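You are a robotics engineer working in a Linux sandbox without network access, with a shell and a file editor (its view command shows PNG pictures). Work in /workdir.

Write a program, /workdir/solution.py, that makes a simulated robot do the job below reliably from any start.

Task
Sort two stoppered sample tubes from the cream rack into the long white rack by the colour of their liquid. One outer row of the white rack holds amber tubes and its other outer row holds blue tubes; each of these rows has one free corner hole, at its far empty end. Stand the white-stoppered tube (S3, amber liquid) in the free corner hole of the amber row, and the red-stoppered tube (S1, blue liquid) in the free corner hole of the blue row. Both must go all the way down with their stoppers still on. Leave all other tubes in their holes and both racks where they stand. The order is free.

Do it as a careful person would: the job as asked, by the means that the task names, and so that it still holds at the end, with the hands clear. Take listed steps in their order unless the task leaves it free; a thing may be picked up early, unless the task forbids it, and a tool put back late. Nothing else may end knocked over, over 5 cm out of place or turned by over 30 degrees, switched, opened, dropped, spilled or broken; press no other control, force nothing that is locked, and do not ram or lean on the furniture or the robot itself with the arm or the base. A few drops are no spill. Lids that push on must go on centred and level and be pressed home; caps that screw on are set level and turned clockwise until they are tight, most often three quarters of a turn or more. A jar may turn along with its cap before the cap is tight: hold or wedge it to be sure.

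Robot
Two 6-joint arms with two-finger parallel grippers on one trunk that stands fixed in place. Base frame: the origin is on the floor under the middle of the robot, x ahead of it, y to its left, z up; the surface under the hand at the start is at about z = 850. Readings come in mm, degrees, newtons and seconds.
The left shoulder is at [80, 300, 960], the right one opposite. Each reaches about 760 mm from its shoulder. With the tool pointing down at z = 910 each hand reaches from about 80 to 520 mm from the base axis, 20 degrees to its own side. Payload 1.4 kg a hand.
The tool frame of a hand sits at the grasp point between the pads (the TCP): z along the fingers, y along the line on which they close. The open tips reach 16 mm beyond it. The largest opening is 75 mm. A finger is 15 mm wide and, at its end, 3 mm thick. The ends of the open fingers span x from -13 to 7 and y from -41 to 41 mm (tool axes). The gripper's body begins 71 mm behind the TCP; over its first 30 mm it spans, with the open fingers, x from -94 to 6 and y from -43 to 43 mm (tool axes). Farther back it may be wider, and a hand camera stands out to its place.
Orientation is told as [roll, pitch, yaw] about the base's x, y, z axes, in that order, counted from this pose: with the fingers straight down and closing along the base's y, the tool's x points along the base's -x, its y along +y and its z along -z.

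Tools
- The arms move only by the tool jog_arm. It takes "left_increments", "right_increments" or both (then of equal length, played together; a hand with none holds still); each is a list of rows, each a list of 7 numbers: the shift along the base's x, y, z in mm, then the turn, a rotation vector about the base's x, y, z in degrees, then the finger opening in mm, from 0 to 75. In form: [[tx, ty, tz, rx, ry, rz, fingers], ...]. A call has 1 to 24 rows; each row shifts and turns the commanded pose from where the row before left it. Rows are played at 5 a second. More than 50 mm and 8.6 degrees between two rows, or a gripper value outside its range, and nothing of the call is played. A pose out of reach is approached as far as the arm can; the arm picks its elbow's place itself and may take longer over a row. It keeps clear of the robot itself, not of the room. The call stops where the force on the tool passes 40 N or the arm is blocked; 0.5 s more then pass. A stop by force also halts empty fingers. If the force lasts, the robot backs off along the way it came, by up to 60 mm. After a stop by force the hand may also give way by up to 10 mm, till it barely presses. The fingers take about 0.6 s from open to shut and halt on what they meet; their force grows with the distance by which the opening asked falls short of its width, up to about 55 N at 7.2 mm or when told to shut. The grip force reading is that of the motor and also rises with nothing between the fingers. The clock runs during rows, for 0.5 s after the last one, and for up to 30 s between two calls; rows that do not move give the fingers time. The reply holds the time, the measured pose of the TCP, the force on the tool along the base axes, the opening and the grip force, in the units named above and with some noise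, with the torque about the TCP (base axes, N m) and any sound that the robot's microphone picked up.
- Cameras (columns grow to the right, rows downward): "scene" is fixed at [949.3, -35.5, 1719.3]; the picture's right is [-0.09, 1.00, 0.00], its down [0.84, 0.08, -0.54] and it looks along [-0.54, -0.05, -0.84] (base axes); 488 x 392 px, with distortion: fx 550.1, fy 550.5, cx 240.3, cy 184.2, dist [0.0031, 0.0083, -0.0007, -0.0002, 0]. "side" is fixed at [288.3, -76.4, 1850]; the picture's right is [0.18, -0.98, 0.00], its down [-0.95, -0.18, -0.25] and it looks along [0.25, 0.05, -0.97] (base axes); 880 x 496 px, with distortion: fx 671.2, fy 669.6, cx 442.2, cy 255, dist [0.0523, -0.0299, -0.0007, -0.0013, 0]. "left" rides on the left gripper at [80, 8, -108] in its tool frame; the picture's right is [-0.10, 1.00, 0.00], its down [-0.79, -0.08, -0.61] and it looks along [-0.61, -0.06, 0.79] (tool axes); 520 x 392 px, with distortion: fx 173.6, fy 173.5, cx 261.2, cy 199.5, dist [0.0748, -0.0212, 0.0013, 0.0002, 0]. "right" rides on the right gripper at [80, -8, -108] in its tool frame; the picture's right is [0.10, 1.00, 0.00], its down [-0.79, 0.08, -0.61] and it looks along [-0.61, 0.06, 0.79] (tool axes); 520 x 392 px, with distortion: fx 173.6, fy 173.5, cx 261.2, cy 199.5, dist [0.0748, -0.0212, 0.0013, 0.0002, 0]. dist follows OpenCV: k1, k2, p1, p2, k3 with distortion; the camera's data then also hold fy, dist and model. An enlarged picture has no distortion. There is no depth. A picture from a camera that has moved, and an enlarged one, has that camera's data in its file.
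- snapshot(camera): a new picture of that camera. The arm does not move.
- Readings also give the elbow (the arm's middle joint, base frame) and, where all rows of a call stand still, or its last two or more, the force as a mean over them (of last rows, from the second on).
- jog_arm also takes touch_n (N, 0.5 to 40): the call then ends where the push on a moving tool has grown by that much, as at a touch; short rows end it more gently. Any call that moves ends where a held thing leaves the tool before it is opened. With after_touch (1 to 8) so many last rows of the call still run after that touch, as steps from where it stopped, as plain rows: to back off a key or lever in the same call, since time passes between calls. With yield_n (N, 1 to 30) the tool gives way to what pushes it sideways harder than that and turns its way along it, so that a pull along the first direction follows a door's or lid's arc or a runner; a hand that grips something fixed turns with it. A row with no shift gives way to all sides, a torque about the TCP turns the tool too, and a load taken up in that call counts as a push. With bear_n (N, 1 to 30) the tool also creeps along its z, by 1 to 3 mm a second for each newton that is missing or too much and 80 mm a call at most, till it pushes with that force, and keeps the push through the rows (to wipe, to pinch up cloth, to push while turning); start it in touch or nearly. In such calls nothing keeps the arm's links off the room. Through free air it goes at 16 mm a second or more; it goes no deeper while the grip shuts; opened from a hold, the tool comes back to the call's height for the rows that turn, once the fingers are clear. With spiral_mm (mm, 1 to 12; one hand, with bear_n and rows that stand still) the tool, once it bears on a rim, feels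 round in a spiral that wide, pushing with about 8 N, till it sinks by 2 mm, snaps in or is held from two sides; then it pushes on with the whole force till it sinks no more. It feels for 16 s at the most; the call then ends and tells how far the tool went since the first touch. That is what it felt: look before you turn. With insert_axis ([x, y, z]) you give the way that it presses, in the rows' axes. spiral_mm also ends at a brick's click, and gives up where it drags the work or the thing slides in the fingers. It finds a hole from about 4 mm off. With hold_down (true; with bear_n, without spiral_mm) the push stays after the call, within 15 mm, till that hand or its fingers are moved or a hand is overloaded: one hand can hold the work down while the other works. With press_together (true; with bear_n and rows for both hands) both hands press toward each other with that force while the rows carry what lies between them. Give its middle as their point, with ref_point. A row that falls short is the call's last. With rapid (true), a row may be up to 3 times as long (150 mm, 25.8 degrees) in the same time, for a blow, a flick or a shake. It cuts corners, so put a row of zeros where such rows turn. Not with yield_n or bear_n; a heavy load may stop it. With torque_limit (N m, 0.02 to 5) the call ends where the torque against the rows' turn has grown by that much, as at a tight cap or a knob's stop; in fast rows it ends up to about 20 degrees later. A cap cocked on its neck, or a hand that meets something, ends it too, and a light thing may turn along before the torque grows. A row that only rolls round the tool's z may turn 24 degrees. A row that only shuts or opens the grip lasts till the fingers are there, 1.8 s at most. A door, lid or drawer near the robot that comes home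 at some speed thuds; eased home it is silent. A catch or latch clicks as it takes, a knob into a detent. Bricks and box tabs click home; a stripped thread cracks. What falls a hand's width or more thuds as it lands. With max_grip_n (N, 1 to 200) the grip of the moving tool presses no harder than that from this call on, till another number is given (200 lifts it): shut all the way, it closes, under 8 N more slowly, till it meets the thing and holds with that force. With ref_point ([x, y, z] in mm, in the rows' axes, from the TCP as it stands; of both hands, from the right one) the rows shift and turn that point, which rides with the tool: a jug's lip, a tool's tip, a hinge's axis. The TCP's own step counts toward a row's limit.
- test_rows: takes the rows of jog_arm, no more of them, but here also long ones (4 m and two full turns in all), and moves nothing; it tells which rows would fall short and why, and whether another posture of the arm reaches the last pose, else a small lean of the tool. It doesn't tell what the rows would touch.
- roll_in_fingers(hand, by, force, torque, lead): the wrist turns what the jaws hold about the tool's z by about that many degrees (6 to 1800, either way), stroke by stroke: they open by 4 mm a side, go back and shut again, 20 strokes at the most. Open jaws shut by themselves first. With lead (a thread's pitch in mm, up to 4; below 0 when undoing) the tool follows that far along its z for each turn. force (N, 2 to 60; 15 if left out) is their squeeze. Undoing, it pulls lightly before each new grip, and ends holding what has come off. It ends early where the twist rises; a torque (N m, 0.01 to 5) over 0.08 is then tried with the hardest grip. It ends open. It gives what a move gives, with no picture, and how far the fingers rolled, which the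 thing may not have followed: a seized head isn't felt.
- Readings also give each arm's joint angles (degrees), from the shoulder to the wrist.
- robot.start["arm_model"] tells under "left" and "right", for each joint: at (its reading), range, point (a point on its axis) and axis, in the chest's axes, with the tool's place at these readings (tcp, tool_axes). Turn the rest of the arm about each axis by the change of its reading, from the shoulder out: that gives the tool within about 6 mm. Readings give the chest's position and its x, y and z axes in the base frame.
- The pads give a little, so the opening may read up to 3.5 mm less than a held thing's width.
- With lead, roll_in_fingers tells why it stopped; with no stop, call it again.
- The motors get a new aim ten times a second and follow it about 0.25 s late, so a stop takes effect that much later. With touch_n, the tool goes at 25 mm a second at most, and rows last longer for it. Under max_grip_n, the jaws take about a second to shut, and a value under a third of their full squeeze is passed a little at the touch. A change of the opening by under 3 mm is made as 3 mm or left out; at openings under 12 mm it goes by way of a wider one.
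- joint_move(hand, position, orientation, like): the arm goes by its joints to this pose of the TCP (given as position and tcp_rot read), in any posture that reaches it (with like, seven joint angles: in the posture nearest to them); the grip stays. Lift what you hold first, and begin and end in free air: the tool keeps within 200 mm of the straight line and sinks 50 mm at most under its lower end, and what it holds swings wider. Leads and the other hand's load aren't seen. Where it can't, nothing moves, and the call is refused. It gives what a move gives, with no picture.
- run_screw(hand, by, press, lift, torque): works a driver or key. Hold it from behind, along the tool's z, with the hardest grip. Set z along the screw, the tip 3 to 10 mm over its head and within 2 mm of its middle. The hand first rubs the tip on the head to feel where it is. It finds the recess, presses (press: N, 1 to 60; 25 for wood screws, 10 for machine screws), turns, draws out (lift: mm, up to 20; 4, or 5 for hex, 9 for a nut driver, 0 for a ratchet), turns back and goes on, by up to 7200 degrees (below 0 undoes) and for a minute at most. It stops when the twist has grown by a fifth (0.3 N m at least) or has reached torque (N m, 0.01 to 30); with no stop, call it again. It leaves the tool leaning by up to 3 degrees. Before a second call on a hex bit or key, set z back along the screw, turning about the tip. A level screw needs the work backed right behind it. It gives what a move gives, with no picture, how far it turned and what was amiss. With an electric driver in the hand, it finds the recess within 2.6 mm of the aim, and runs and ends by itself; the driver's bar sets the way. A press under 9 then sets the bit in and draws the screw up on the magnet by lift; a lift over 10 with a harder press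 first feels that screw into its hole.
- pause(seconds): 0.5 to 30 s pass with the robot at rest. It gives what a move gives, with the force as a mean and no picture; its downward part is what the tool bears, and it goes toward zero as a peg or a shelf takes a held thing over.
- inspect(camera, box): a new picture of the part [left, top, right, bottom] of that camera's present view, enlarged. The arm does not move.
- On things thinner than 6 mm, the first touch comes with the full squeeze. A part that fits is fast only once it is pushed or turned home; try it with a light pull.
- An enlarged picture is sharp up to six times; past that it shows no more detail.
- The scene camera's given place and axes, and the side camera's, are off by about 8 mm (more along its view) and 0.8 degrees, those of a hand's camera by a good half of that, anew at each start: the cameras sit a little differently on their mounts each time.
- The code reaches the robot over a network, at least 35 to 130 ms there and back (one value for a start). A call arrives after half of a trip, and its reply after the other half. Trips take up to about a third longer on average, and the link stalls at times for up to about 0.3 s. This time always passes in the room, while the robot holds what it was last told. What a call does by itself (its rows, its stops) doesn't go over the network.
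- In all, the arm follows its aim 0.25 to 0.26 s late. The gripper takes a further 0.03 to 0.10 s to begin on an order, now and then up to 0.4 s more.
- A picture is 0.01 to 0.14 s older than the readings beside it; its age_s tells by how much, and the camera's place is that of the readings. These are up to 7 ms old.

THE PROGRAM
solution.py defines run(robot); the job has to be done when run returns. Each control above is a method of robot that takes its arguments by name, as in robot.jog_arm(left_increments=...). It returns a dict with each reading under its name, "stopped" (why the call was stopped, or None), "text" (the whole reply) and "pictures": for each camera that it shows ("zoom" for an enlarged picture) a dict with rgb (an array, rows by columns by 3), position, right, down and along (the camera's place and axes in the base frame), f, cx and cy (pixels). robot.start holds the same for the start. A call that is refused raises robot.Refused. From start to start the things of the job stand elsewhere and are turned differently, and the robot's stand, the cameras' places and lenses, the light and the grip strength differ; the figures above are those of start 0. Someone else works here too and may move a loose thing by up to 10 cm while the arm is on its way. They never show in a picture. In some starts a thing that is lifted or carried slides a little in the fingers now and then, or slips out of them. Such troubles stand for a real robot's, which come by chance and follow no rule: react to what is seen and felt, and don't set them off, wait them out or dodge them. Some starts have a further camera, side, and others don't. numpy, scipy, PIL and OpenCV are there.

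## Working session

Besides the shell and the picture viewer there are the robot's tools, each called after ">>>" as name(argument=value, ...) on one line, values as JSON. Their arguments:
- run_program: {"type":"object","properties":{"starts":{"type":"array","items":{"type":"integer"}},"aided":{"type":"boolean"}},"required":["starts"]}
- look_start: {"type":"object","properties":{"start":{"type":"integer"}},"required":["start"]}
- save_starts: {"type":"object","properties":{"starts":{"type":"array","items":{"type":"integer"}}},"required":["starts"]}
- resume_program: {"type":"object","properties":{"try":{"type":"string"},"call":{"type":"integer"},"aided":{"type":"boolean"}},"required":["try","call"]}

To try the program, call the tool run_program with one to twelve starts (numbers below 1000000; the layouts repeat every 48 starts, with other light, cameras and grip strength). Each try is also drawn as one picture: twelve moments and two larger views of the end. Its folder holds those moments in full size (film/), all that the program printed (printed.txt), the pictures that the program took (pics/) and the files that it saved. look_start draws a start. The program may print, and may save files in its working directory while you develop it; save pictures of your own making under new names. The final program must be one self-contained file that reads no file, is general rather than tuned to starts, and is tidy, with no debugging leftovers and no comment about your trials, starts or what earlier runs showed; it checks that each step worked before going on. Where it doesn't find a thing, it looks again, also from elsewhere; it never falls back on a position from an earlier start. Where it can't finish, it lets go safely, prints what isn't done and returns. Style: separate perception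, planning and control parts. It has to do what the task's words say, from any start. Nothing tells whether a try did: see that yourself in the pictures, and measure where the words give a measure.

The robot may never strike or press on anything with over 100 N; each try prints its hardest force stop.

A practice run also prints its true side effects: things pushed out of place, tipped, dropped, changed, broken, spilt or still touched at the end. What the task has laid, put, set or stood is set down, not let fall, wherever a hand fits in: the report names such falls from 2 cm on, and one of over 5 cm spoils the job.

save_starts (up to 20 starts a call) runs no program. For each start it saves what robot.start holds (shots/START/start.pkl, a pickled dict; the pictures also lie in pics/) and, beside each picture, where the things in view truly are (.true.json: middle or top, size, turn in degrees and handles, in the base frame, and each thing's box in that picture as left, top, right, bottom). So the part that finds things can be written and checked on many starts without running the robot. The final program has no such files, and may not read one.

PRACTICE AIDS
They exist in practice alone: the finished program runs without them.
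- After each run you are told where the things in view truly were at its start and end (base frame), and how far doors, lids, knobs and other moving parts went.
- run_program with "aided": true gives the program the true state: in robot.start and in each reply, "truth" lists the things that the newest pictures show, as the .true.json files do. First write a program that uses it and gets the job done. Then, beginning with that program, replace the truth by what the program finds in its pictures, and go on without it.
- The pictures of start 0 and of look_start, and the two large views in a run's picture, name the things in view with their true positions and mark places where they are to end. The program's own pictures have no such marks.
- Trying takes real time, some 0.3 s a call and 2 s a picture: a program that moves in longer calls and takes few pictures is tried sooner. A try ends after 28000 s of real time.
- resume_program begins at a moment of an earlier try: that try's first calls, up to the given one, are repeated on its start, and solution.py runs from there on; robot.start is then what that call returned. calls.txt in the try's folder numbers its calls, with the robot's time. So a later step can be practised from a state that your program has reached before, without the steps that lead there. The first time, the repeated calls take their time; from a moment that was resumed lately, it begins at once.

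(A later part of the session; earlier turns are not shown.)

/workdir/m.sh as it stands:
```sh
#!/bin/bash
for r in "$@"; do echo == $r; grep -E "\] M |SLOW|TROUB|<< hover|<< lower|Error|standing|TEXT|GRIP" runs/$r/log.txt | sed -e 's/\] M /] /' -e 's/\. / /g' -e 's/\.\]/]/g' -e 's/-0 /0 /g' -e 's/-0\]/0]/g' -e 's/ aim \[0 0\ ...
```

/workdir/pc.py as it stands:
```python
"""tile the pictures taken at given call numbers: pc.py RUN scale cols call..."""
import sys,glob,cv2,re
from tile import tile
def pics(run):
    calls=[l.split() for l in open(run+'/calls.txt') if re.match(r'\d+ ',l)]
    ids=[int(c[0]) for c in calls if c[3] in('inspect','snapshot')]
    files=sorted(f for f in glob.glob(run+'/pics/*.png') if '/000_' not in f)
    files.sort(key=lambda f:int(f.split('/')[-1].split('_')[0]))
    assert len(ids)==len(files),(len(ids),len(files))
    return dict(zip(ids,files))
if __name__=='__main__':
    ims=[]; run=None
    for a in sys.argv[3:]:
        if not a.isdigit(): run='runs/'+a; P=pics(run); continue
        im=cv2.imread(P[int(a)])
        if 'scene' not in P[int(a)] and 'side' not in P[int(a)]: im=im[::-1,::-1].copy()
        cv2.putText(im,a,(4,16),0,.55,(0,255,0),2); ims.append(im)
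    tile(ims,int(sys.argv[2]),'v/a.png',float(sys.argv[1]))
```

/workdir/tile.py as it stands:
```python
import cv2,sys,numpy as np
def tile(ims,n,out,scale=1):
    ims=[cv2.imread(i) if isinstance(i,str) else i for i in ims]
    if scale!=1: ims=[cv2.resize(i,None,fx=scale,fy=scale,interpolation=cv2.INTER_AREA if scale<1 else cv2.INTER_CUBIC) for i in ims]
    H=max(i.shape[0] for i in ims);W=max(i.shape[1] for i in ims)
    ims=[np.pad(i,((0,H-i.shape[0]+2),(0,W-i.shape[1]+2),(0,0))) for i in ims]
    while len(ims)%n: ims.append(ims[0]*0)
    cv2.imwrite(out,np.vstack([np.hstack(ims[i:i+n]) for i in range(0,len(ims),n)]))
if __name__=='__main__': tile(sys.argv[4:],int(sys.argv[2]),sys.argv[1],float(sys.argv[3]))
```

>>> run_program(starts=[8,9,3,1,0,2,4,6])

```text
start 8: the program ran to its end; ended at 296 s after 327 calls; force stops 0; side effects: none; picture: runs/041_start8/film.png
truly, at the start (base frame, mm): sample tube middle [437.0, 156.0, 905.0], turned -90.0 degrees; white rack back row hole 15 top [647.0, -204.0, 887.0], turned -90.0 degrees; sample tube middle [437.0, 208.0, 905.0], turned -90.0 degrees; white rack front row hole 1 top [581.0, 8.0, 887.0], turned -90.0 degrees; tube stopper middle [437.0, 208.0, 957.0], turned -90.0 degrees; glass test tube middle [462.0, 181.0, 905.0], turned -90.0 degrees; tube stopper middle [437.0, 156.0, 957.0], turned -90.0 degrees; cream tube rack middle [450.0, 142.0, 881.0], turned -90.0 degrees; glass test tube middle [462.0, 130.0, 905.0], turned -90.0 degrees; glass test tube middle [583.0, -204.0, 937.0], turned -90.0 degrees; glass test tube middle [583.0, -189.0, 937.0], turned -90.0 degrees; blank tube middle [437.0, 78.0, 905.0], turned -90.0 degrees; glass test tube middle [583.0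, -174.0, 937.0], turned -90.0 degrees; glass test tube middle [583.0, -159.0, 937.0], turned -90.0 degrees; glass test tube middle [582.0, -143.0, 937.0], turned -90.0 degrees; glass test tube middle [582.0, -128.0, 937.0], turned -90.0 degrees
truly, at the end (base frame, mm): sample tube middle [647.0, -204.0, 937.0], turned -131.0 degrees; white rack back row hole 15 top [647.0, -204.0, 887.0], turned -90.0 degrees; sample tube middle [580.0, 9.0, 937.0], turned -124.0 degrees; white rack front row hole 1 top [581.0, 8.0, 887.0], turned -90.0 degrees; tube stopper middle [648.0, -203.0, 989.0], turned -131.0 degrees; glass test tube middle [583.0, -204.0, 937.0], turned -90.0 degrees; glass test tube middle [583.0, -189.0, 937.0], turned -90.0 degrees; glass test tube middle [583.0, -174.0, 937.0], turned -90.0 degrees; glass test tube middle [583.0, -159.0, 937.0], turned -90.0 degrees; vortex mixer speed dial middle [578.0, 648.0, 883.0], turned to 0.0 degrees (shut 0.0, open 140.0); glass test tube middle [582.0, -143.0, 937.0], turned -90.0 degrees; controller power switch middle [637.0, -544.0, 913.0], turned to -9.0 degrees (shut -9.0, open 9.0); glass test tube middle [582.0, -128.0, 937.0], turned -90.0 degrees; vortex mixer mode dial middle [578.0, 703.0, 883.0], turned to 50.0 degrees (shut 0.0, open 100.0); glass test tube middle [582.0, -113.0, 937.0], turned -90.0 degrees; vortex mixer cup middle [677.0, 675.0, 951.0], slid to -0.0 (shut 0.0, open 3.0)
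truly, parts that move: vortex mixer speed dial turns from 0 (shut) to 140 (open) degrees: 0 at the start, 0 to 0 on the way, 0 at the end; controller power switch turns from -9 (shut) to 9 (open) degrees: -9 at the start, -9 to -9 on the way, -9 at the end; vortex mixer mode dial turns from 0 (shut) to 100 (open) degrees: 50 at the start, 50 to 50 on the way, 50 at the end; vortex mixer cup slides from 0 (shut) to 3 (open) mm: -0 at the start, -0 to -0 on the way, -0 at the end; controller test button slides from 0 (shut) to 2 (open) mm: -0 at the start, -0 to -0 on the way, -0 at the end
S1 (blue, red stopper) is in its hole
S3 (amber, white stopper) is in its hole

start 9: the program ran to its end; ended at 325 s after 372 calls; force stops 0; side effects: none; picture: runs/041_start9/film.png
truly, at the start (base frame, mm): sample tube middle [383.0, 154.0, 905.0], turned -90.0 degrees; white rack back row hole 15 top [592.0, -206.0, 887.0], turned -90.0 degrees; sample tube middle [383.0, 206.0, 905.0], turned -90.0 degrees; white rack front row hole 1 top [526.0, 6.0, 887.0], turned -90.0 degrees; tube stopper middle [383.0, 206.0, 957.0], turned -90.0 degrees; glass test tube middle [408.0, 179.0, 905.0], turned -90.0 degrees; cream tube rack middle [396.0, 140.0, 881.0], turned -90.0 degrees; tube stopper middle [383.0, 154.0, 957.0], turned -90.0 degrees; glass test tube middle [528.0, -206.0, 937.0], turned -90.0 degrees; glass test tube middle [408.0, 128.0, 905.0], turned -90.0 degrees; glass test tube middle [528.0, -191.0, 937.0], turned -90.0 degrees; glass test tube middle [528.0, -176.0, 937.0], turned -90.0 degrees; glass test tube middle [528.0, -161.0, 937.0], turned -90.0 degrees; glass test tube middle [527.0, -145.0, 937.0], turned -90.0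 degrees; glass test tube middle [527.0, -130.0, 937.0], turned -90.0 degrees; blank tube middle [383.0, 76.0, 905.0], turned -90.0 degrees
truly, at the end (base frame, mm): sample tube middle [591.0, -206.0, 937.0], turned -127.0 degrees; white rack back row hole 15 top [592.0, -206.0, 887.0], turned -90.0 degrees; sample tube middle [525.0, 7.0, 937.0], turned -120.0 degrees; white rack front row hole 1 top [526.0, 6.0, 887.0], turned -90.0 degrees; tube stopper middle [590.0, -206.0, 989.0], turned -127.0 degrees; glass test tube middle [528.0, -206.0, 937.0], turned -90.0 degrees; glass test tube middle [528.0, -191.0, 937.0], turned -90.0 degrees; glass test tube middle [528.0, -176.0, 937.0], turned -90.0 degrees; glass test tube middle [527.0, -160.0, 937.0], turned -90.0 degrees; glass test tube middle [527.0, -145.0, 937.0], turned -90.0 degrees; vortex mixer speed dial middle [578.0, 548.0, 883.0], turned to 0.0 degrees (shut 0.0, open 140.0); vortex mixer mode dial middle [578.0, 603.0, 883.0], turned to 50.0 degrees (shut 0.0, open 100.0); glass test tube middle [527.0, -130.0, 937.0], turned -90.0 degrees; glass test tube middle [527.0, -115.0, 937.0], turned -90.0 degrees; glass test tube middle [592.0, -99.0, 937.0], turned -90.0 degrees; vortex mixer middle [665.0, 575.0, 893.0], turned -90.0 degrees
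truly, parts that move: vortex mixer speed dial turns from 0 (shut) to 140 (open) degrees: 0 at the start, 0 to 0 on the way, 0 at the end; vortex mixer mode dial turns from 0 (shut) to 100 (open) degrees: 50 at the start, 50 to 50 on the way, 50 at the end; vortex mixer cup slides from 0 (shut) to 3 (open) mm: -0 at the start, -0 to -0 on the way, -0 at the end; colorimeter filter dial turns from 0 (shut) to 110 (open) degrees: 0 at the start, 0 to 0 on the way, 0 at the end
S1 (blue, red stopper) is in its hole
S3 (amber, white stopper) is in its hole

start 3: the program ran to its end; ended at 318 s after 359 calls; force stops 0; side effects: spilled 34 ml or g; something was spilt; picture: runs/041_start3/film.png
truly, at the start (base frame, mm): sample tube middle [533.0, 204.0, 905.0], turned -90.0 degrees; white rack back row hole 15 top [743.0, -156.0, 887.0], turned -90.0 degrees; sample tube middle [533.0, 256.0, 905.0], turned -90.0 degrees; white rack front row hole 1 top [677.0, 56.0, 887.0], turned -90.0 degrees; tube stopper middle [533.0, 256.0, 957.0], turned -90.0 degrees; glass test tube middle [558.0, 229.0, 905.0], turned -90.0 degrees; tube stopper middle [533.0, 204.0, 957.0], turned -90.0 degrees; cream tube rack middle [546.0, 190.0, 881.0], turned -90.0 degrees; glass test tube middle [558.0, 178.0, 905.0], turned -90.0 degrees; blank tube middle [533.0, 126.0, 905.0], turned -90.0 degrees; glass test tube middle [679.0, -156.0, 937.0], turned -90.0 degrees; glass test tube middle [679.0, -141.0, 937.0], turned -90.0 degrees; glass test tube middle [679.0, -126.0, 937.0], turned -90.0 degrees; glass test tube middle [679.0, -111.0, 937.0], turned -90.0 degrees; vortex mixer speed dial middle [578.0, 598.0, 883.0], turned to 0.0 degrees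 (shut 0.0, open 140.0); glass test tube middle [678.0, -95.0, 937.0], turned -90.0 degrees
truly, at the end (base frame, mm): sample tube middle [741.0, -157.0, 937.0], turned -129.0 degrees; white rack back row hole 15 top [741.0, -157.0, 887.0], turned -90.0 degrees; sample tube middle [678.0, 56.0, 937.0], turned -114.0 degrees; white rack front row hole 1 top [677.0, 56.0, 887.0], turned -90.0 degrees; glass test tube middle [677.0, -157.0, 937.0], turned -108.0 degrees; glass test tube middle [677.0, -145.0, 938.0], turned -72.0 degrees; glass test tube middle [676.0, -128.0, 938.0], turned -90.0 degrees; glass test tube middle [677.0, -113.0, 938.0], turned -108.0 degrees; tube stopper middle [739.0, -157.0, 989.0], turned -129.0 degrees; glass test tube middle [676.0, -97.0, 937.0], turned -90.0 degrees; glass test tube middle [677.0, -82.0, 937.0], turned -54.0 degrees; glass test tube middle [676.0, -65.0, 937.0], turned -109.0 degrees; glass test tube middle [742.0, -49.0, 938.0], turned -90.0 degrees; white test tube rack middle [709.0, -41.0, 908.0], turned -90.0 degrees; glass test tube middle [743.0, -32.0, 937.0], turned -90.0 degrees; tube stopper middle [678.0, 55.0, 989.0], turned -114.0 degrees
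truly, parts that move: vortex mixer speed dial turns from 0 (shut) to 140 (open) degrees: 0 at the start, 0 to 0 on the way, 0 at the end; vortex mixer mode dial turns from 0 (shut) to 100 (open) degrees: 50 at the start, 50 to 50 on the way, 50 at the end; vortex mixer cup slides from 0 (shut) to 3 (open) mm: -0 at the start, -0 to -0 on the way, -0 at the end; controller power switch turns from -9 (shut) to 9 (open) degrees: -9 at the start, -9 to -9 on the way, -9 at the end; colorimeter filter dial turns from 0 (shut) to 110 (open) degrees: 0 at the start, 0 to 0 on the way, 0 at the end; colorimeter power switch turns from -9 (shut) to 9 (open) degrees: -9 at the start, -9 to -9 on the way, -9 at the end
the right camera doesn't see the white rack where it should be
    if len(BAD)>1: raise SystemError('blow-up?')
                   ^^^^^^^^^^^^^^^^^^^^^^^^^^^^^
SystemError: blow-up?

start 1: the program ran to its end; ended at 314 s after 366 calls; force stops 0; side effects: none; picture: runs/041_start1/film.png
truly, at the start (base frame, mm): sample tube middle [559.0, 204.0, 905.0], turned -90.0 degrees; white rack back row hole 15 top [769.0, -156.0, 887.0], turned -90.0 degrees; sample tube middle [559.0, 256.0, 905.0], turned -90.0 degrees; white rack front row hole 1 top [703.0, 56.0, 887.0], turned -90.0 degrees; tube stopper middle [559.0, 256.0, 957.0], turned -90.0 degrees; glass test tube middle [584.0, 229.0, 905.0], turned -90.0 degrees; tube stopper middle [559.0, 204.0, 957.0], turned -90.0 degrees; cream tube rack middle [572.0, 190.0, 881.0], turned -90.0 degrees; glass test tube middle [584.0, 178.0, 905.0], turned -90.0 degrees; blank tube middle [559.0, 126.0, 905.0], turned -90.0 degrees; glass test tube middle [705.0, -156.0, 937.0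], turned -90.0 degrees; glass test tube middle [705.0, -141.0, 937.0], turned -90.0 degrees; vortex mixer speed dial middle [578.0, 598.0, 883.0], turned to 0.0 degrees (shut 0.0, open 140.0); glass test tube middle [705.0, -126.0, 937.0], turned -90.0 degrees; glass test tube middle [705.0, -111.0, 937.0], turned -90.0 degrees; glass test tube middle [704.0, -95.0, 937.0], turned -90.0 degrees
truly, at the end (base frame, mm): sample tube middle [769.0, -157.0, 937.0], turned -110.0 degrees; white rack back row hole 15 top [769.0, -156.0, 887.0], turned -90.0 degrees; sample tube middle [703.0, 57.0, 937.0], turned -90.0 degrees; white rack front row hole 1 top [703.0, 56.0, 887.0], turned -90.0 degrees; vortex mixer speed dial middle [578.0, 598.0, 883.0], turned to 0.0 degrees (shut 0.0, open 140.0); vortex mixer mode dial middle [578.0, 653.0, 883.0], turned to 50.0 degrees (shut 0.0, open 100.0); controller power switch middle [637.0, -594.0, 913.0], turned to -9.0 degrees (shut -9.0, open 9.0); vortex mixer cup middle [677.0, 625.0, 951.0], slid to -0.0 (shut 0.0, open 3.0); glass test tube middle [705.0, -156.0, 937.0], turned -90.0 degrees; glass test tube middle [705.0, -141.0, 937.0], turned -90.0 degrees; vortex mixer middle [665.0, 625.0, 893.0], turned -90.0 degrees; colorimeter filter dial middle [614.0, 784.0, 921.0], turned to 0.0 degrees (shut 0.0, open 110.0); glass test tube middle [705.0, -126.0, 937.0], turned -90.0 degrees; tube stopper middle [770.0, -158.0, 989.0], turned -110.0 degrees; controller test button middle [635.0, -659.0, 909.0], slid to -0.0 (shut 0.0, open 2.0); glass test tube middle [705.0, -110.0, 937.0], turned -90.0 degrees
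truly, parts that move: vortex mixer speed dial turns from 0 (shut) to 140 (open) degrees: 0 at the start, 0 to 0 on the way, 0 at the end; vortex mixer mode dial turns from 0 (shut) to 100 (open) degrees: 50 at the start, 50 to 50 on the way, 50 at the end; vortex mixer cup slides from 0 (shut) to 3 (open) mm: -0 at the start, -0 to -0 on the way, -0 at the end; controller power switch turns from -9 (shut) to 9 (open) degrees: -9 at the start, -9 to -9 on the way, -9 at the end; colorimeter filter dial turns from 0 (shut) to 110 (open) degrees: 0 at the start, 0 to 0 on the way, 0 at the end; controller test button slides from 0 (shut) to 2 (open) mm: -0 at the start, -0 to -0 on the way, -0 at the end
S1 (blue, red stopper) is in its hole
S3 (amber, white stopper) is in its hole

start 0: the program ran to its end; ended at 269 s after 275 calls; force stops 0; side effects: sample is still touched; picture: runs/041_start0/film.png
truly, at the start (base frame, mm): sample tube middle [487.0, 111.0, 905.0], turned -90.0 degrees; white rack back row hole 15 top [697.0, -249.0, 887.0], turned -90.0 degrees; sample tube middle [487.0, 163.0, 905.0], turned -90.0 degrees; white rack front row hole 1 top [631.0, -37.0, 887.0], turned -90.0 degrees; tube stopper middle [487.0, 163.0, 957.0], turned -90.0 degrees; glass test tube middle [512.0, 136.0, 905.0], turned -90.0 degrees; tube stopper middle [487.0, 111.0, 957.0], turned -90.0 degrees; cream tube rack middle [500.0, 97.0, 881.0], turned -90.0 degrees; glass test tube middle [512.0, 85.0, 905.0], turned -90.0 degrees; glass test tube middle [633.0, -249.0, 937.0], turned -90.0 degrees; glass test tube middle [633.0, -234.0, 937.0], turned -90.0 degrees; glass test tube middle [633.0, -219.0, 937.0], turned -90.0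 degrees; glass test tube middle [633.0, -204.0, 937.0], turned -90.0 degrees; glass test tube middle [632.0, -188.0, 937.0], turned -90.0 degrees; glass test tube middle [632.0, -173.0, 937.0], turned -90.0 degrees; glass test tube middle [632.0, -158.0, 937.0], turned -90.0 degrees
truly, at the end (base frame, mm): sample tube middle [469.0, -374.0, 1085.0], turned -134.0 degrees; white rack back row hole 15 top [697.0, -249.0, 887.0], turned -90.0 degrees; sample tube middle [632.0, -36.0, 937.0], turned -111.0 degrees; white rack front row hole 1 top [631.0, -37.0, 887.0], turned -90.0 degrees; tube stopper middle [479.0, -374.0, 1136.0], turned -134.0 degrees; glass test tube middle [633.0, -249.0, 937.0], turned -90.0 degrees; glass test tube middle [633.0, -234.0, 937.0], turned -90.0 degrees; glass test tube middle [633.0, -219.0, 937.0], turned -90.0 degrees; glass test tube middle [633.0, -204.0, 937.0], turned -90.0 degrees; glass test tube middle [632.0, -188.0, 937.0], turned -90.0 degrees; glass test tube middle [632.0, -173.0, 937.0], turned -90.0 degrees; glass test tube middle [632.0, -158.0, 937.0], turned -90.0 degrees; vortex mixer speed dial middle [628.0, 548.0, 883.0], turned to 0.0 degrees (shut 0.0, open 140.0); vortex mixer mode dial middle [628.0, 603.0, 883.0], turned to 50.0 degrees (shut 0.0, open 100.0); glass test tube middle [697.0, -142.0, 937.0], turned -90.0 degrees; white test tube rack middle [664.0, -134.0, 908.0], turned -90.0 degrees
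truly, parts that move: vortex mixer speed dial turns from 0 (shut) to 140 (open) degrees: 0 at the start, 0 to 0 on the way, 0 at the end; vortex mixer mode dial turns from 0 (shut) to 100 (open) degrees: 50 at the start, 50 to 50 on the way, 50 at the end; vortex mixer cup slides from 0 (shut) to 3 (open) mm: -0 at the start, -0 to -0 on the way, -0 at the end; colorimeter filter dial turns from 0 (shut) to 110 (open) degrees: 0 at the start, 0 to 0 on the way, 0 at the end
the right camera doesn't see the white rack where it should be
the tube doesn't show between the fingers
the right camera doesn't see the white rack where it should be
the right camera doesn't see the white rack where it should be
the right camera doesn't see the white rack where it should be
S1 (blue, red stopper) is in its hole
S3 (amber, white stopper) is NOT in its hole

start 2: the program ran to its end; ended at 277 s after 315 calls; force stops 0; side effects: none; picture: runs/041_start2/film.png
truly, at the start (base frame, mm): sample tube middle [437.0, 247.0, 905.0], turned -90.0 degrees; white rack back row hole 15 top [647.0, -114.0, 887.0], turned -90.0 degrees; sample tube middle [437.0, 299.0, 905.0], turned -90.0 degrees; white rack front row hole 1 top [581.0, 98.0, 887.0], turned -90.0 degrees; tube stopper middle [437.0, 299.0, 957.0], turned -90.0 degrees; tube stopper middle [437.0, 247.0, 957.0], turned -90.0 degrees; glass test tube middle [462.0, 272.0, 905.0], turned -90.0 degrees; cream tube rack middle [450.0, 233.0, 881.0], turned -90.0 degrees; glass test tube middle [462.0, 221.0, 905.0], turned -90.0 degrees; blank tube middle [437.0, 169.0, 905.0], turned -90.0 degrees; glass test tube middle [583.0, -114.0, 937.0], turned -90.0 degrees; glass test tube middle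 [583.0, -99.0, 937.0], turned -90.0 degrees; glass test tube middle [583.0, -84.0, 937.0], turned -90.0 degrees; glass test tube middle [583.0, -69.0, 937.0], turned -90.0 degrees; glass test tube middle [582.0, -53.0, 937.0], turned -90.0 degrees; glass test tube middle [582.0, -38.0, 937.0], turned -90.0 degrees
truly, at the end (base frame, mm): sample tube middle [646.0, -115.0, 937.0], turned -130.0 degrees; white rack back row hole 15 top [647.0, -114.0, 887.0], turned -90.0 degrees; sample tube middle [580.0, 99.0, 937.0], turned -94.0 degrees; white rack front row hole 1 top [581.0, 98.0, 887.0], turned -90.0 degrees; tube stopper middle [646.0, -115.0, 989.0], turned -130.0 degrees; glass test tube middle [583.0, -114.0, 937.0], turned -90.0 degrees; controller power switch middle [637.0, -594.0, 913.0], turned to -9.0 degrees (shut -9.0, open 9.0); glass test tube middle [583.0, -99.0, 937.0], turned -90.0 degrees; glass test tube middle [583.0, -84.0, 937.0], turned -90.0 degrees; glass test tube middle [583.0, -69.0, 937.0], turned -90.0 degrees; glass test tube middle [461.0, 272.0, 905.0], turned -90.0 degrees; glass test tube middle [582.0, -53.0, 937.0], turned -90.0 degrees; controller test button middle [635.0, -659.0, 909.0], slid to -0.0 (shut 0.0, open 2.0); glass test tube middle [582.0, -38.0, 937.0], turned -90.0 degrees; glass test tube middle [582.0, -23.0, 937.0], turned -90.0 degrees; cream tube rack middle [450.0, 232.0, 881.0], turned -90.0 degrees
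truly, parts that move: vortex mixer speed dial turns from 0 (shut) to 140 (open) degrees: 0 at the start, 0 to 0 on the way, 0 at the end; vortex mixer mode dial turns from 0 (shut) to 100 (open) degrees: 50 at the start, 50 to 50 on the way, 50 at the end; vortex mixer cup slides from 0 (shut) to 3 (open) mm: -0 at the start, -0 to -0 on the way, -0 at the end; controller power switch turns from -9 (shut) to 9 (open) degrees: -9 at the start, -9 to -9 on the way, -9 at the end; colorimeter filter dial turns from 0 (shut) to 110 (open) degrees: 0 at the start, 0 to 0 on the way, 0 at the end; controller test button slides from 0 (shut) to 2 (open) mm: -0 at the start, -0 to -0 on the way, -0 at the end
S1 (blue, red stopper) is in its hole
S3 (amber, white stopper) is in its hole

start 4: the program ran to its end; ended at 856 s after 1064 calls; force stops 0; side effects: sample is still touched; sample/cap is still touched; picture: runs/041_start4/film.png
truly, at the start (base frame, mm): sample tube middle [437.0, 77.0, 905.0], turned -90.0 degrees; white rack back row hole 15 top [647.0, -283.0, 887.0], turned -90.0 degrees; sample tube middle [437.0, 129.0, 905.0], turned -90.0 degrees; white rack front row hole 1 top [581.0, -71.0, 887.0], turned -90.0 degrees; tube stopper middle [437.0, 129.0, 957.0], turned -90.0 degrees; glass test tube middle [583.0, -283.0, 937.0], turned -90.0 degrees; glass test tube middle [583.0, -268.0, 937.0], turned -90.0 degrees; glass test tube middle [583.0, -253.0, 937.0], turned -90.0 degrees; glass test tube middle [583.0, -238.0, 937.0], turned -90.0 degrees; glass test tube middle [582.0, -222.0, 937.0], turned -90.0 degrees; glass test tube middle [462.0, 102.0, 905.0], turned -90.0 degrees; glass test tube middle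 [582.0, -207.0, 937.0], turned -90.0 degrees; glass test tube middle [582.0, -192.0, 937.0], turned -90.0 degrees; tube stopper middle [437.0, 77.0, 957.0], turned -90.0 degrees; cream tube rack middle [450.0, 63.0, 881.0], turned -90.0 degrees; white test tube rack middle [614.0, -168.0, 908.0], turned -90.0 degrees
truly, at the end (base frame, mm): sample tube middle [498.0, -378.0, 1095.0], turned -152.0 degrees; white rack back row hole 15 top [647.0, -283.0, 887.0], turned -90.0 degrees; sample tube middle [582.0, -71.0, 937.0], turned -118.0 degrees; white rack front row hole 1 top [581.0, -71.0, 887.0], turned -90.0 degrees; tube stopper middle [483.0, -376.0, 1144.0], turned -152.0 degrees; glass test tube middle [582.0, -283.0, 937.0], turned -90.0 degrees; glass test tube middle [582.0, -268.0, 937.0], turned -90.0 degrees; glass test tube middle [582.0, -253.0, 937.0], turned -90.0 degrees; glass test tube middle [582.0, -237.0, 937.0], turned -90.0 degrees; glass test tube middle [582.0, -222.0, 937.0], turned -90.0 degrees; glass test tube middle [582.0, -207.0, 937.0], turned -90.0 degrees; glass test tube middle [582.0, -192.0, 937.0], turned -90.0 degrees; vortex mixer speed dial middle [578.0, 648.0, 883.0], turned to 0.0 degrees (shut 0.0, open 140.0); controller power switch middle [637.0, -544.0, 913.0], turned to -9.0 degrees (shut -9.0, open 9.0); vortex mixer mode dial middle [578.0, 703.0, 883.0], turned to 50.0 degrees (shut 0.0, open 100.0); glass test tube middle [647.0, -176.0, 937.0], turned -90.0 degrees
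truly, parts that move: vortex mixer speed dial turns from 0 (shut) to 140 (open) degrees: 0 at the start, 0 to 0 on the way, 0 at the end; controller power switch turns from -9 (shut) to 9 (open) degrees: -9 at the start, -9 to -9 on the way, -9 at the end; vortex mixer mode dial turns from 0 (shut) to 100 (open) degrees: 50 at the start, 50 to 50 on the way, 50 at the end
the two cameras don't agree on the tube
the two cameras don't agree on the tube
the two cameras don't agree on the tube
the two cameras don't agree on the tube
the two cameras don't agree on the tube
S1 (blue, red stopper) is in its hole
S3 (amber, white stopper) is NOT in its hole

start 6: the program ran to its end; ended at 352 s after 320 calls; force stops 0; side effects: sample/cap tipped; sample/cap was pushed out of place; sample/cap came off; picture: runs/041_start6/film.png
truly, at the start (base frame, mm): sample tube middle [437.0, 277.0, 905.0], turned -90.0 degrees; white rack back row hole 15 top [647.0, -83.0, 887.0], turned -90.0 degrees; sample tube middle [437.0, 329.0, 905.0], turned -90.0 degrees; white rack front row hole 1 top [581.0, 129.0, 887.0], turned -90.0 degrees; cream tube rack middle [450.0, 263.0, 881.0], turned -90.0 degrees; tube stopper middle [437.0, 277.0, 957.0], turned -90.0 degrees; tube stopper middle [437.0, 329.0, 957.0], turned -90.0 degrees; glass test tube middle [462.0, 302.0, 905.0], turned -90.0 degrees; glass test tube middle [462.0, 251.0, 905.0], turned -90.0 degrees; blank tube middle [437.0, 199.0, 905.0], turned -90.0 degrees; glass test tube middle [583.0, -83.0, 937.0], turned -90.0 degrees; glass test tube middle [583.0, -68.0, 937.0], turned -90.0 degrees; glass test tube middle [583.0, -53.0, 937.0], turned -90.0 degrees; glass test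 tube middle [583.0, -38.0, 937.0], turned -90.0 degrees; glass test tube middle [582.0, -22.0, 937.0], turned -90.0 degrees; glass test tube middle [582.0, -7.0, 937.0], turned -90.0 degrees
truly, at the end (base frame, mm): sample tube middle [647.0, -84.0, 937.0], turned -137.0 degrees; white rack back row hole 15 top [647.0, -83.0, 887.0], turned -90.0 degrees; sample tube middle [439.0, 330.0, 905.0], turned -86.0 degrees; white rack front row hole 1 top [581.0, 129.0, 887.0], turned -90.0 degrees; vortex mixer speed dial middle [578.0, 548.0, 883.0], turned to 0.0 degrees (shut 0.0, open 140.0); vortex mixer mode dial middle [578.0, 603.0, 883.0], turned to 50.0 degrees (shut 0.0, open 100.0); tube stopper middle [469.0, 332.0, 916.0], turned 131.0 degrees; vortex mixer cup middle [677.0, 575.0, 951.0], slid to -0.0 (shut 0.0, open 3.0); colorimeter filter dial middle [614.0, 734.0, 921.0], turned to 0.0 degrees (shut 0.0, open 110.0); colorimeter power switch middle [579.0, 730.0, 881.0], turned to -9.0 degrees (shut -9.0, open 9.0); glass test tube middle [466.0, 304.0, 905.0], turned -91.0 degrees; vortex mixer middle [665.0, 575.0, 893.0], turned -90.0 degrees; tube stopper middle [648.0, -84.0, 989.0], turned -137.0 degrees; glass test tube middle [583.0, -83.0, 937.0], turned -90.0 degrees; colorimeter read button middle [610.0, 789.0, 912.0], slid to -0.0 (shut 0.0, open 2.0); glass test tube middle [583.0, -68.0, 937.0], turned -90.0 degrees
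truly, parts that move: vortex mixer speed dial turns from 0 (shut) to 140 (open) degrees: 0 at the start, 0 to 0 on the way, 0 at the end; vortex mixer mode dial turns from 0 (shut) to 100 (open) degrees: 50 at the start, 50 to 50 on the way, 50 at the end; vortex mixer cup slides from 0 (shut) to 3 (open) mm: -0 at the start, -0 to -0 on the way, -0 at the end; colorimeter filter dial turns from 0 (shut) to 110 (open) degrees: 0 at the start, 0 to 0 on the way, 0 at the end; colorimeter power switch turns from -9 (shut) to 9 (open) degrees: -9 at the start, -9 to -9 on the way, -9 at the end; colorimeter read button slides from 0 (shut) to 2 (open) mm: -0 at the start, -0 to -0 on the way, -0 at the end
the left arm was stopped: stopped in row 7 (left hand): the held thing left the tool; the commanded pose is now the measured one
a sample isn't seen in either rack
a sample isn't seen in either rack
a sample isn't seen in either rack
a sample isn't seen in either rack
S1 (blue, red stopper) is NOT in its hole
S3 (amber, white stopper) is in its hole
```

```bash
cd /workdir; sed -n '/>> pick/,/TROUBLE/p' runs/041_start6/log.txt | head -32 | cut -c1-150; grep -E "plan" runs/041_start6/log.txt | head -4
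```

```text
[27] >> pick
[29] l cream [0.86] grip pt [1. 3.4 144.6] pitch 69.6 lead [0.6 1.4 -5.] w 43.9 spare 294 
[31] l cream [0.85] grip pt [0.3 -1.1 124.7] pitch 70.1 lead [-0.1 0.3 -6.3] w 43.9 spare 313 
[33] l cream [0.84] grip pt [-0.7 -0.8 104.8] pitch 69.8 lead [-0.1 0.8 -5.3] w 29.9 spare 327 
[35] l cream [0.81] grip pt [0.6 -0.3 89.] pitch 69.9 lead [-0.7 -0.3 -6.3] w 29.9 spare 339 
[37] l cream [0.78] grip pt [-0.3 0.2 77.9] pitch 70.1 lead [-1. 0.4 -5.9] w 29.9 spare 347 
[39] l cream [0.82] grip pt [-0.5 0.1 74.3] pitch 70.0 lead [-0.7 -0.9 -5.8] w 29.9 spare 349 
[41] l cream [0.83] grip pt [-0.5 0.1 71.7] pitch 69.9 lead [-0.8 -0.5 -5.5] w 29.9 spare 350 
[42] GRIP 12.2 1.8
[44] l cream [0.83] grip pt [-0.6 0.5 71.4] pitch 70.1 lead [-1.2 -0.6 -6.] w 30.2 spare 351 
[45] GRIP 12.0 5.1
[46] l [0.84] grip pt [-0.6 0.5 71.4] pitch 70.1 lead [-1.2 -0.6 -6.] w 12.0 spare 351
[46] << pick None
[46] >> draw_out
[48] l [0.78] tip [0.5 0.1 -41.6] lean [-0.3 0.] lead [1.2 -0.3 5.9] w 12.0 spare 342
[48] C 11.0 g dz 14.2 z -41.6 off [0.4 0.1] g [0.1 0.1] aim [0 0] in [-11. -0.4 82.6] sp 343 None
[50] l [0.76] tip [0.2 0.1 -30.7] lean [-0.4 -0.1] lead [1. -0.1 6.2] w 12.0 spare 335
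[50] C 11.0 g dz 10.4 z -30.7 off [0.2 0.1] g [-0.4 -0.] aim [0 0] in [-11. -0.4 82.6] sp 336 None
[51] STOPPED stopped in row 7 (left hand): the held thing left the tool; the commanded pose is now the measured one
[51] TEXT heard: pop
[51] TROUBLE the left arm was stopped: stopped in row 7 (left hand): the held thing left the tool; the commanded pose is now the measured one None
[80] >> pick
[82] r cream [0.85] grip pt [-2.9 -9.1 148.2] pitch 69.9 lead [-0.6 2.5 -5.9] w 43.9 spare 28 
[84] r cream [0.83] grip pt [1.4 -1.4 127.7] pitch 70.6 lead [-1.2 1.4 -9.2] w 43.9 spare 35 
[86] r cream [0.79] grip pt [0.6 0.5 106.9] pitch 70.4 lead [-2.1 1.5 -10.5] w 29.9 spare 41 
[88] r cream [0.73] grip pt [-0.4 0.2 87.1] pitch 69.5 lead [-0.2 -0.5 -9.7] w 29.9 spare 45 
[90] r cream [0.77] grip pt [-0.7 0.3 77.4] pitch 69.6 lead [1.9 -1.6 -10.3] w 29.9 spare 48 
[92] r cream [0.8] grip pt [-0. 0.4 74.8] pitch 69.7 lead [1.2 -1.4 -10.1] w 29.9 spare 48 
[94] r cream [0.78] grip pt [0.3 0.5 72.7] pitch 69.6 lead [1.4 -1.3 -10.2] w 29.9 spare 48 
[95] GRIP 11.4 19.3
[97] r cream [0.79] grip pt [-0.3 0.5 68.5] pitch 69.4 lead [1.2 -1.5 -10.9] w 30.4 spare 49 
[99] r cream [0.8] grip pt [-0.2 0.4 69.7] pitch 69.3 lead [1.7 -0.3 9.8] w 30.4 spare 47 
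[23] plan left (7, 70, 0, 8)
[23] plan right (47, 80, -24, 0)
[27] plan left (7, 70, 0, 8)
[75] plan left (21, 72, 0, 8)
```

```bash
cd /workdir && grep -E "plan" runs/041_start3/log.txt; ./m.sh 041_start3 | tail -32 | cut -c1-100
```

```text
[23] plan left (10, 70, 0, 16)
[23] plan right (72, 72, -16, 0)
[27] plan left (8, 70, 0, -8)
[139] plan left None
[139] plan right (35, 68, -8, 0)
[143] plan right (18, 72, -8, 0)
251 -6.0 g dz -7.3 z -22.3 off [1.3 -0.1] g [-0.1 -0.2] in [-9.5 -8.1 83.7] sp 53 [61 83]
255 -6.0 g dz -5.1 z -26.4 off [1.6 -0.3] g [0.3 -0.5] in [-9.4 -7.9 83.9] sp 55 [68 77]
259 -6.0 g dz -1.3 z -27.3 off [1.9 -0.3] g [0.1 -0.5] in [-9.3 -7.9 84] sp 55 [70 84]
263 -5.6 g dz -5.5 z -32.6 off [2.1 -0.1] g [0.1 -0.4] in [-9.3 -8 84] sp 55 [62 83]
267 -3.1 g dz -2.0 z -34.6 off [2.3 -0.2] g [0.1 -0.3] in [-9.3 -8.1 84.2] sp 54 [63 83]
271 -2.2 g dz -3.0 z -37.7 off [0.2 1.2] g [-1.9 0.1] in [-8.3 -8.4 84.6] sp 53 [64 66]
275 0.0 g dz -0.4 z -38.4 off [-0.3 1.6] g [-1.5 0.1] in [-8.5 -8.3 84.5] sp 48 [68 71]
279 0.0 g dz -0.6 z -38.7 off [-0.2 1.8] g [-1 0.1] in [-9 -8.1 84.5] sp 46 [72 71]
283 0.0 g dz 0.3 z -38.5 off [-0.1 2] g [-1.3 0.8] in [-8.7 -8.4 84.6] sp 45 [68 67]
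287 0.0 g dz -0.6 z -38.7 off [-0.6 1.8] g [-1.4 1] in [-8.6 -8.8 84.7] sp 42 [74 63]
291 -2.2 g dz -0.5 z -39.5 off [0 1.8] g [-0.8 1] in [-8.8 -8.5 84.7] sp 40 [71 73]
295 -2.2 - dz 0.0 z -39.7 off [0.7 1.6] g [-0.8 1.1] in [-8.7 -8.6 84.9] sp 40 [74 72]
296 SLOW 32.405794620513916
299 5.9 - dz 1.5 z -38.8 off [-0.4 1.9] g [-2.2 1.4] aim [0.1 0.3] in [-8.4 -8.9 85.2] sp 40 [66 66]
303 0.0 g dz -1.0 z -39.1 off [-0.2 1.4] g [-1.3 1.4] aim [0.1 0.3] in [-8.2 -8.7 85.2] sp 36 [74 73
307 0.0 g dz -0.3 z -39.2 off [0.4 0.7] g [-0.5 1.3] aim [0.1 0.3] in [-8 -8.7 85.3] sp 34 [79 73]
311 -2.2 g dz 0.0 z -39.1 off [0.4 0.8] g [-0.3 1.1] aim [0.1 0.3] in [-7.9 -8.7 85.3] sp 32 [77 73]
315 -2.2 - dz 1.0 z -39.0 off [0.4 0.7] g [-0.4 1] aim [0.1 0.3] in [-7.9 -8.7 85.3] sp 32 [78 73]
319 5.9 - dz -0.5 z -38.7 off [2.2 -0.8] g [0.9 0.1] aim [0 0.2] in [-9.4 -8.5 85.1] sp 31 [66 75]
323 0.0 g dz 0.4 z -38.3 off [1.1 -0.8] g [-0.3 -0.1] aim [0 0.2] in [-9.6 -8.5 85.1] sp 30 [57 69]
327 0.0 g dz 0.1 z -38.3 off [1.2 -0.7] g [0 -0.4] aim [0 0.2] in [-9.8 -8.4 85.2] sp 28 [62 69]
331 0.0 g dz -0.2 z -38.3 off [0.9 -0.3] g [-0.4 -0.4] aim [0 0.2] in [-10.1 -8.6 85.2] sp 26 [58 60
335 0.0 g dz -0.2 z -38.6 off [1.1 -0.2] g [-0.2 -0.3] aim [0 0.2] in [-10.2 -8.7 85.4] sp 23 [61 59
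339 -2.2 g dz -0.1 z -38.7 off [1.3 -0.2] g [-0.1 -0.4] aim [0 0.2] in [-10.2 -8.7 85.4] sp 23 [64 5
344 -2.2 - dz -2.4 z -43.4 off [0.5 0.4] g [-0.9 0] aim [0 0.2] in [-9.4 -8.8 86] sp 23 [66 60]
349 -6.0 g dz -3.0 z -44.3 off [0.7 -0.2] g [-0.7 -0.6] aim [0 0.2] in [-9.8 -8.4 86.1] sp 22 [61 72
353 -6.0 g dz -7.3 z -51.7 off [0.6 -0.2] g [-0.2 -0.3] aim [0 0.2] in [-9.7 -8.3 85.9] sp 22 [57 68
353 << lower True
358 TROUBLE the right camera doesn't see the white rack where it should be [0.47, 0.19, 0.35]
359 SLOW 41.35790824890137
 if len(BAD)>1: raise SystemError('blow-up?')
SystemError: blow-up?
```

```bash
cd /workdir && sed -n '/^\[22[0-9]\]/,/^\[29[6]\]/p' runs/041_start3/log.txt | grep -v "] M" | sed -e 's/ w 1.*spare/ sp/' -e 's/moved//' | cut -c1-110 | tail -42; python3 pc.py 0.55 4 041_start3 246 258 270 294 247 259 271 295
```

```text
[221] r [0.75] tip [-0.1 -0.6 -1.8] lean [0.1 -0.] lead [-0.2 -0.8 -0.8] sp 44
[223]  tube [66. 87.] 0.68  tip [0.3 0.5 0.4] top [0.5 0.5 0.4]
[225] r [0.74] tip [0.1 -0.7 -2.8] lean [0.3 0.] lead [-1.7 -0.3 7.5] sp 44
[227]  tube [63. 87.] 0.69  tip [0.2 0. 0.1] top [0.2 0.3 0.1]
[229] r [0.77] tip [0.2 0.2 -4.5] lean [0.3 0.1] lead [-1.7 1.1 7.8] sp 45
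[231]  tube [67. 88.] 0.67  tip [0.2 0.2 -0.1] top [0. 0. -0.1]
[233] r [0.8] tip [2.8 1.3 -5.7] lean [-0.1 -0.2] lead [-1.2 -1.1 6.5] sp 46
[235]  tube [71. 83.] 0.67  tip [-2.3 -2.5 -0.5] top [-1.1 -1.4 -0.5]
[237] r [0.79] tip [-2.6 -0.1 -7.7] lean [0.5 0.] lead [-1.6 0. 7.] sp 49
[239]  tube [64. 91.] 0.68  tip [2.6 2.8 0.6] top [1. 1.3 0.5]
[241] r [0.5] tip [-1.2 -0.9 -11.7] lean [-1. 0.3] lead [1.2 -0.9 -10.] sp 51
[243]  tube [59. 89.] 0.71  tip [1.9 2.2 0.4] top [0.4 0.4 0.3]
[245] r [0.61] tip [3.7 2.6 -15.1] lean [-0.1 -0.6] lead [1.7 -2. -6.7] sp 48
[247]  tube [43. 85.] 0.64  tip [-3.1 -3.5 -0.5] top [-1. -1.1 -0.6]
[249] r [0.79] tip [-2.2 -1.1 -22.8] lean [0.3 0.1] lead [-1.5 0.5 8.] sp 53
[251]  tube [61. 83.] 0.71  tip [2.7 2.6 0.5] top [0.6 1. 0.4]
[253] r [0.72] tip [1.1 -0.5 -26.4] lean [-0.5 0.1] lead [-0.3 0.8 -11.6] sp 55
[255]  tube [68. 77.] 0.66  tip [0.5 0.5 -0.] top [-0.2 -0.4 -0.]
[257] r [0.7] tip [1.7 -0.3 -27.2] lean [-1.2 -0.2] lead [0.3 1. -10.9] sp 55
[259]  tube [70. 84.] 0.71  tip [0.3 0.1 -0.] top [-0.2 -0. -0.]
[261] r [0.7] tip [1.1 -0.5 -32.7] lean [-1.1 -0.] lead [0.6 1.2 -7.7] sp 55
[263]  tube [62. 83.] 0.63  tip [0.9 0.9 0.1] top [-0.1 0. 0.1]
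[265] r [0.69] tip [1.5 -0.3 -34.7] lean [-1.2 -0.1] lead [0.5 1.9 -7.7] sp 53
[267]  tube [63. 83.] 0.65  tip [0.8 0.6 0.] top [-0.2 -0. 0.]
[269] r [0.71] tip [0. -0.9 -37.5] lean [-1.1 -0.] lead [0.9 1.2 -7.8] sp 52
[271]  tube [64. 66.] 0.63  tip [-0.7 2. -0.2] top [-1. 0. -0.2]
[273] r [0.71] tip [-1.2 0.7 -38.6] lean [-0.4 -0.5] lead [1.1 -0.4 -7.2] sp 47
[275]  tube [68. 71.] 0.61  tip [0.4 1.4 0.2] top [0.1 -0.4 0.2]
[277] r [0.7] tip [-0.9 1.4 -38.8] lean [-0.4 -0.8] lead [0.7 0.6 -6.7] sp 45
[279]  tube [72. 71.] 0.57  tip [0.4 0.9 0.1] top [0.5 -0.4 0.1]
[281] r [0.7] tip [-0.4 1.6 -38.5] lean [-0.7 -1.] lead [1. 0.1 -6.6] sp 44
[283]  tube [68. 67.] 0.59  tip [0.2 0.6 -0.] top [-0.4 0.3 -0.]
[285] r [0.68] tip [-1.2 1.4 -38.8] lean [-0.3 -0.6] lead [1.4 -0.8 -6.9] sp 41
[287]  tube [74. 63.] 0.58  tip [0.3 0.8 0.] top [-0.2 0.3 0.]
[289] r [0.7] tip [-0.4 1.9 -39.5] lean [-0.4 -0.5] lead [1.5 -1.4 -6.4] sp 40
[291]  tube [71. 73.] 0.48  tip [0.5 0.2 0.] top [0.2 -0.3 0.]
[293] r [0.7] tip [0.2 2. -39.6] lean [-0.8 -0.7] lead [0.4 0.1 -5.4] sp 41
[295]  tube [74. 72.] 0.49  tip [0.7 -0. -0.1] top [-0.3 0.1 -0.1]
[296] SLOW 32.405794620513916
```

View /workdir/v/a.png

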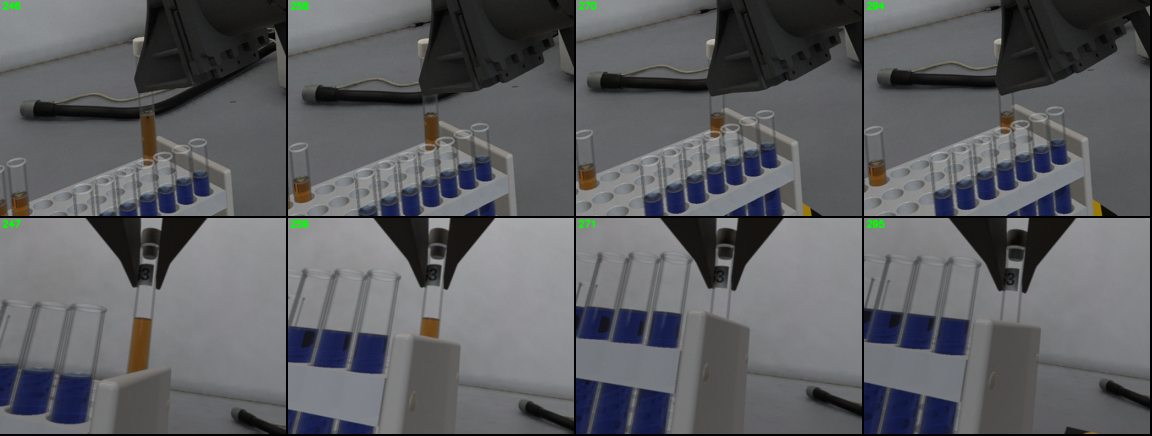

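```bash
cd /workdir && grep plan runs/041_start0/log.txt | tail -2; sed -n '/standing/,$p' runs/041_start0/log.txt | sed -n '/>> place/,$p' | head -24 | sed -e 's/ lead.*spare/ sp/' | cut -c1-130; echo; grep plan runs/041_start4/log.txt | tail -1; ./m.sh 041_start4 | grep -m1 -B9 TROUB | cut -c1-100
```

```text
[195] plan right (7, 70, -8, -8)
[200] plan right (7, 70, -8, -8)
[244] >> place
[245]  tube [78.] 0.07 moved tip [1.4 0.3 0.3] top [3.1 0. 0.3]
[245] TROUBLE the tube doesn't show between the fingers None
[250] models [0.86]
[250] search side cream None (array([489.8, 105.9, 844.7]), array([0.2, 0.6, 0.4]))
[252] models [0.88, 0.76, 0.63, 0.7]
[252] search side white None (array([658. , -136.5, 848.4]), array([0.2, 0.6, 0.6]))
[253] TEXT right hand out of reach, approached as far as the arm can: row 10 (row 10: joint 4 at its end (1 is at the shoulder); s
[255] TROUBLE the right camera doesn't see the white rack where it should be [0.59, 0.13, 0.36]
[259] models [0.86]
[259] search side cream None (array([489.8, 105.8, 844.8]), array([0.2, 0.6, 0.4]))
[261] models [0.88, 0.76, 0.63, 0.7]
[261] search side white None (array([658. , -136.5, 848.4]), array([0.2, 0.6, 0.6]))
[264] TROUBLE the right camera doesn't see the white rack where it should be [0.58, 0.14, 0.34]
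[268] models [0.86]
[268] search side cream None (array([489.8, 105.8, 844.8]), array([0.2, 0.6, 0.4]))
[270] models [0.88, 0.76, 0.63, 0.7]
[270] search side white None (array([658. , -136.5, 848.4]), array([0.2, 0.6, 0.6]))
[273] TROUBLE the right camera doesn't see the white rack where it should be [0.6, 0.14, 0.36]
[275] real 577

[149] plan right (7, 70, -8, 0)
368 0.0 g dz 2.1 z -2.0 off [1.3 0.6] g [0.9 0.3] aim [0.8 0] in [-10.7 -8.1 85.8] sp 78 [62 74]
372 -2.2 g dz -1.7 z -3.2 off [1.7 0.6] g [1.2 0.3] aim [0.8 0] in [-10.7 -8.1 85.7] sp 79 [72 74]
376 -2.2 g dz -1.1 z -4.2 off [2.2 0.2] g [1.5 0.3] aim [0.8 0] in [-10.8 -8.2 85.8] sp 79 [71 73]
380 -2.2 g dz -3.2 z -7.9 off [2.2 0.1] g [0.8 0] aim [0.8 0] in [-10.5 -7.9 86.4] sp 80 [59 81]
384 -6.0 g dz -6.8 z -15.1 off [2.2 0] g [0.5 0] aim [0.8 0] in [-10.5 -8 86.6] sp 81 [53 81]
388 -6.0 g dz -2.8 z -17.6 off [2.3 0.1] g [0.6 0.1] aim [0.8 0] in [-10.2 -7.7 86.6] sp 80 [49 77]
392 -6.0 g dz -6.2 z -23.9 off [3.2 0] g [0.8 0.1] aim [0.8 0] in [-10 -7.5 86.9] sp 80 [42 80]
396 -6.0 g dz -5.7 z -29.9 off [3.3 0.1] g [1 0.1] aim [0.8 0] in [-9.9 -7.5 87.1] sp 78 [43 85]
400 -4.4 g dz -2.1 z -32.3 off [3.7 0.1] g [1.4 0.1] aim [0.8 0] in [-9.9 -7.4 87.2] sp 76 [33 85]
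404 TROUBLE the two cameras don't agree on the tube None
```

```bash
cd /workdir && python3 pc.py 0.55 4 041_start0 245 254 255 264 041_start4 375 376 399 400;  ./m.sh 041_start4 | grep -m1 -B32 TROUB | head -22| cut -c1-100
```

```text
276 0.0 g dz 0.3 z -5.3 off [1.4 0.5] g [0.6 0.7] aim [0.2 0.1] in [-9.9 -7.4 84.1] sp 120 [80 89]
280 0.0 g dz 0.2 z -5.2 off [1.6 0.5] g [0.6 0.6] aim [0.2 0.1] in [-9.9 -7.5 84.1] sp 119 [80 90]
284 0.0 g dz -0.1 z -5.2 off [1.4 0.6] g [0.3 0.6] aim [0.2 0.1] in [-10 -7.5 84.3] sp 118 [82 89]
288 -2.2 g dz -0.2 z -5.2 off [1.6 0.6] g [0.5 0.5] aim [0.2 0.1] in [-10 -7.6 84.3] sp 117 [79 89]
292 -2.2 - dz -0.1 z -5.2 off [1.7 0.6] g [0.5 0.6] aim [0.2 0.1] in [-10.1 -7.6 84.3] sp 117 [79 89
296 5.9 - dz 0.8 z -4.8 off [1.4 0.7] g [-0.3 0.6] aim [0.4 0.1] in [-10.2 -7.8 84.4] sp 115 [80 87]
300 0.0 g dz -0.5 z -5.1 off [1.6 0.6] g [0.1 0.6] aim [0.4 0.1] in [-10.2 -7.7 84.5] sp 112 [78 87]
304 0.0 g dz 0.1 z -5.0 off [1.9 0.6] g [0.5 0.5] aim [0.4 0.1] in [-10.2 -7.7 84.6] sp 110 [78 84]
308 0.0 g dz 0.1 z -5.0 off [1.8 0.5] g [0.2 0.5] aim [0.4 0.1] in [-10.2 -7.7 84.7] sp 109 [78 84]
312 0.0 g dz 0.1 z -5.0 off [1.7 0.6] g [0.3 0.5] aim [0.4 0.1] in [-10.3 -7.8 84.8] sp 106 [79 84]
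316 -2.2 g dz 0.0 z -5.0 off [1.9 0.6] g [0.6 0.5] aim [0.4 0.1] in [-10.4 -7.8 84.8] sp 104 [81 85]
320 -2.2 - dz -0.1 z -4.9 off [1.9 0.6] g [0.6 0.5] aim [0.4 0.1] in [-10.3 -7.8 84.8] sp 104 [81 85
324 5.9 - dz 3.0 z -3.0 off [1.5 0.6] g [-0.3 0.5] aim [0.5 0.1] in [-10.5 -7.9 85] sp 101 [75 82]
328 0.0 g dz -2.5 z -5.1 off [2.1 0.5] g [0.9 0.5] aim [0.5 0.1] in [-10.3 -7.8 85.2] sp 97 [76 79]
332 0.0 g dz 0.0 z -5.3 off [2.2 0.5] g [0.7 0.5] aim [0.5 0.1] in [-10.3 -7.8 85.4] sp 96 [70 83]
336 0.0 g dz 0.3 z -5.4 off [2.3 0.5] g [0.7 0.5] aim [0.5 0.1] in [-10 -7.6 85.6] sp 94 [66 84]
340 0.0 g dz 0.4 z -5.3 off [2.1 0.6] g [0.6 0.5] aim [0.5 0.1] in [-10.2 -7.7 85.7] sp 91 [71 82]
344 -2.2 g dz -0.2 z -5.4 off [2.5 0.5] g [0.6 0.3] aim [0.5 0.1] in [-10.1 -7.6 85.8] sp 90 [65 80]
348 -2.2 - dz -0.1 z -5.5 off [2.5 0.5] g [0.4 0.3] aim [0.5 0.1] in [-10 -7.5 85.9] sp 90 [64 80]
352 5.9 - dz 1.9 z -4.4 off [2.3 0.4] g [-0.2 0.3] aim [0.8 0] in [-10.3 -7.8 85.9] sp 89 [67 77]
356 0.0 g dz -0.2 z -4.0 off [2.4 0.4] g [0.6 0.4] aim [0.8 0] in [-10.3 -7.8 86] sp 84 [68 77]
360 0.0 g dz 0.4 z -4.0 off [2.1 0.5] g [1.4 0.2] aim [0.8 0] in [-10.5 -7.9 85.8] sp 79 [69 80]
```

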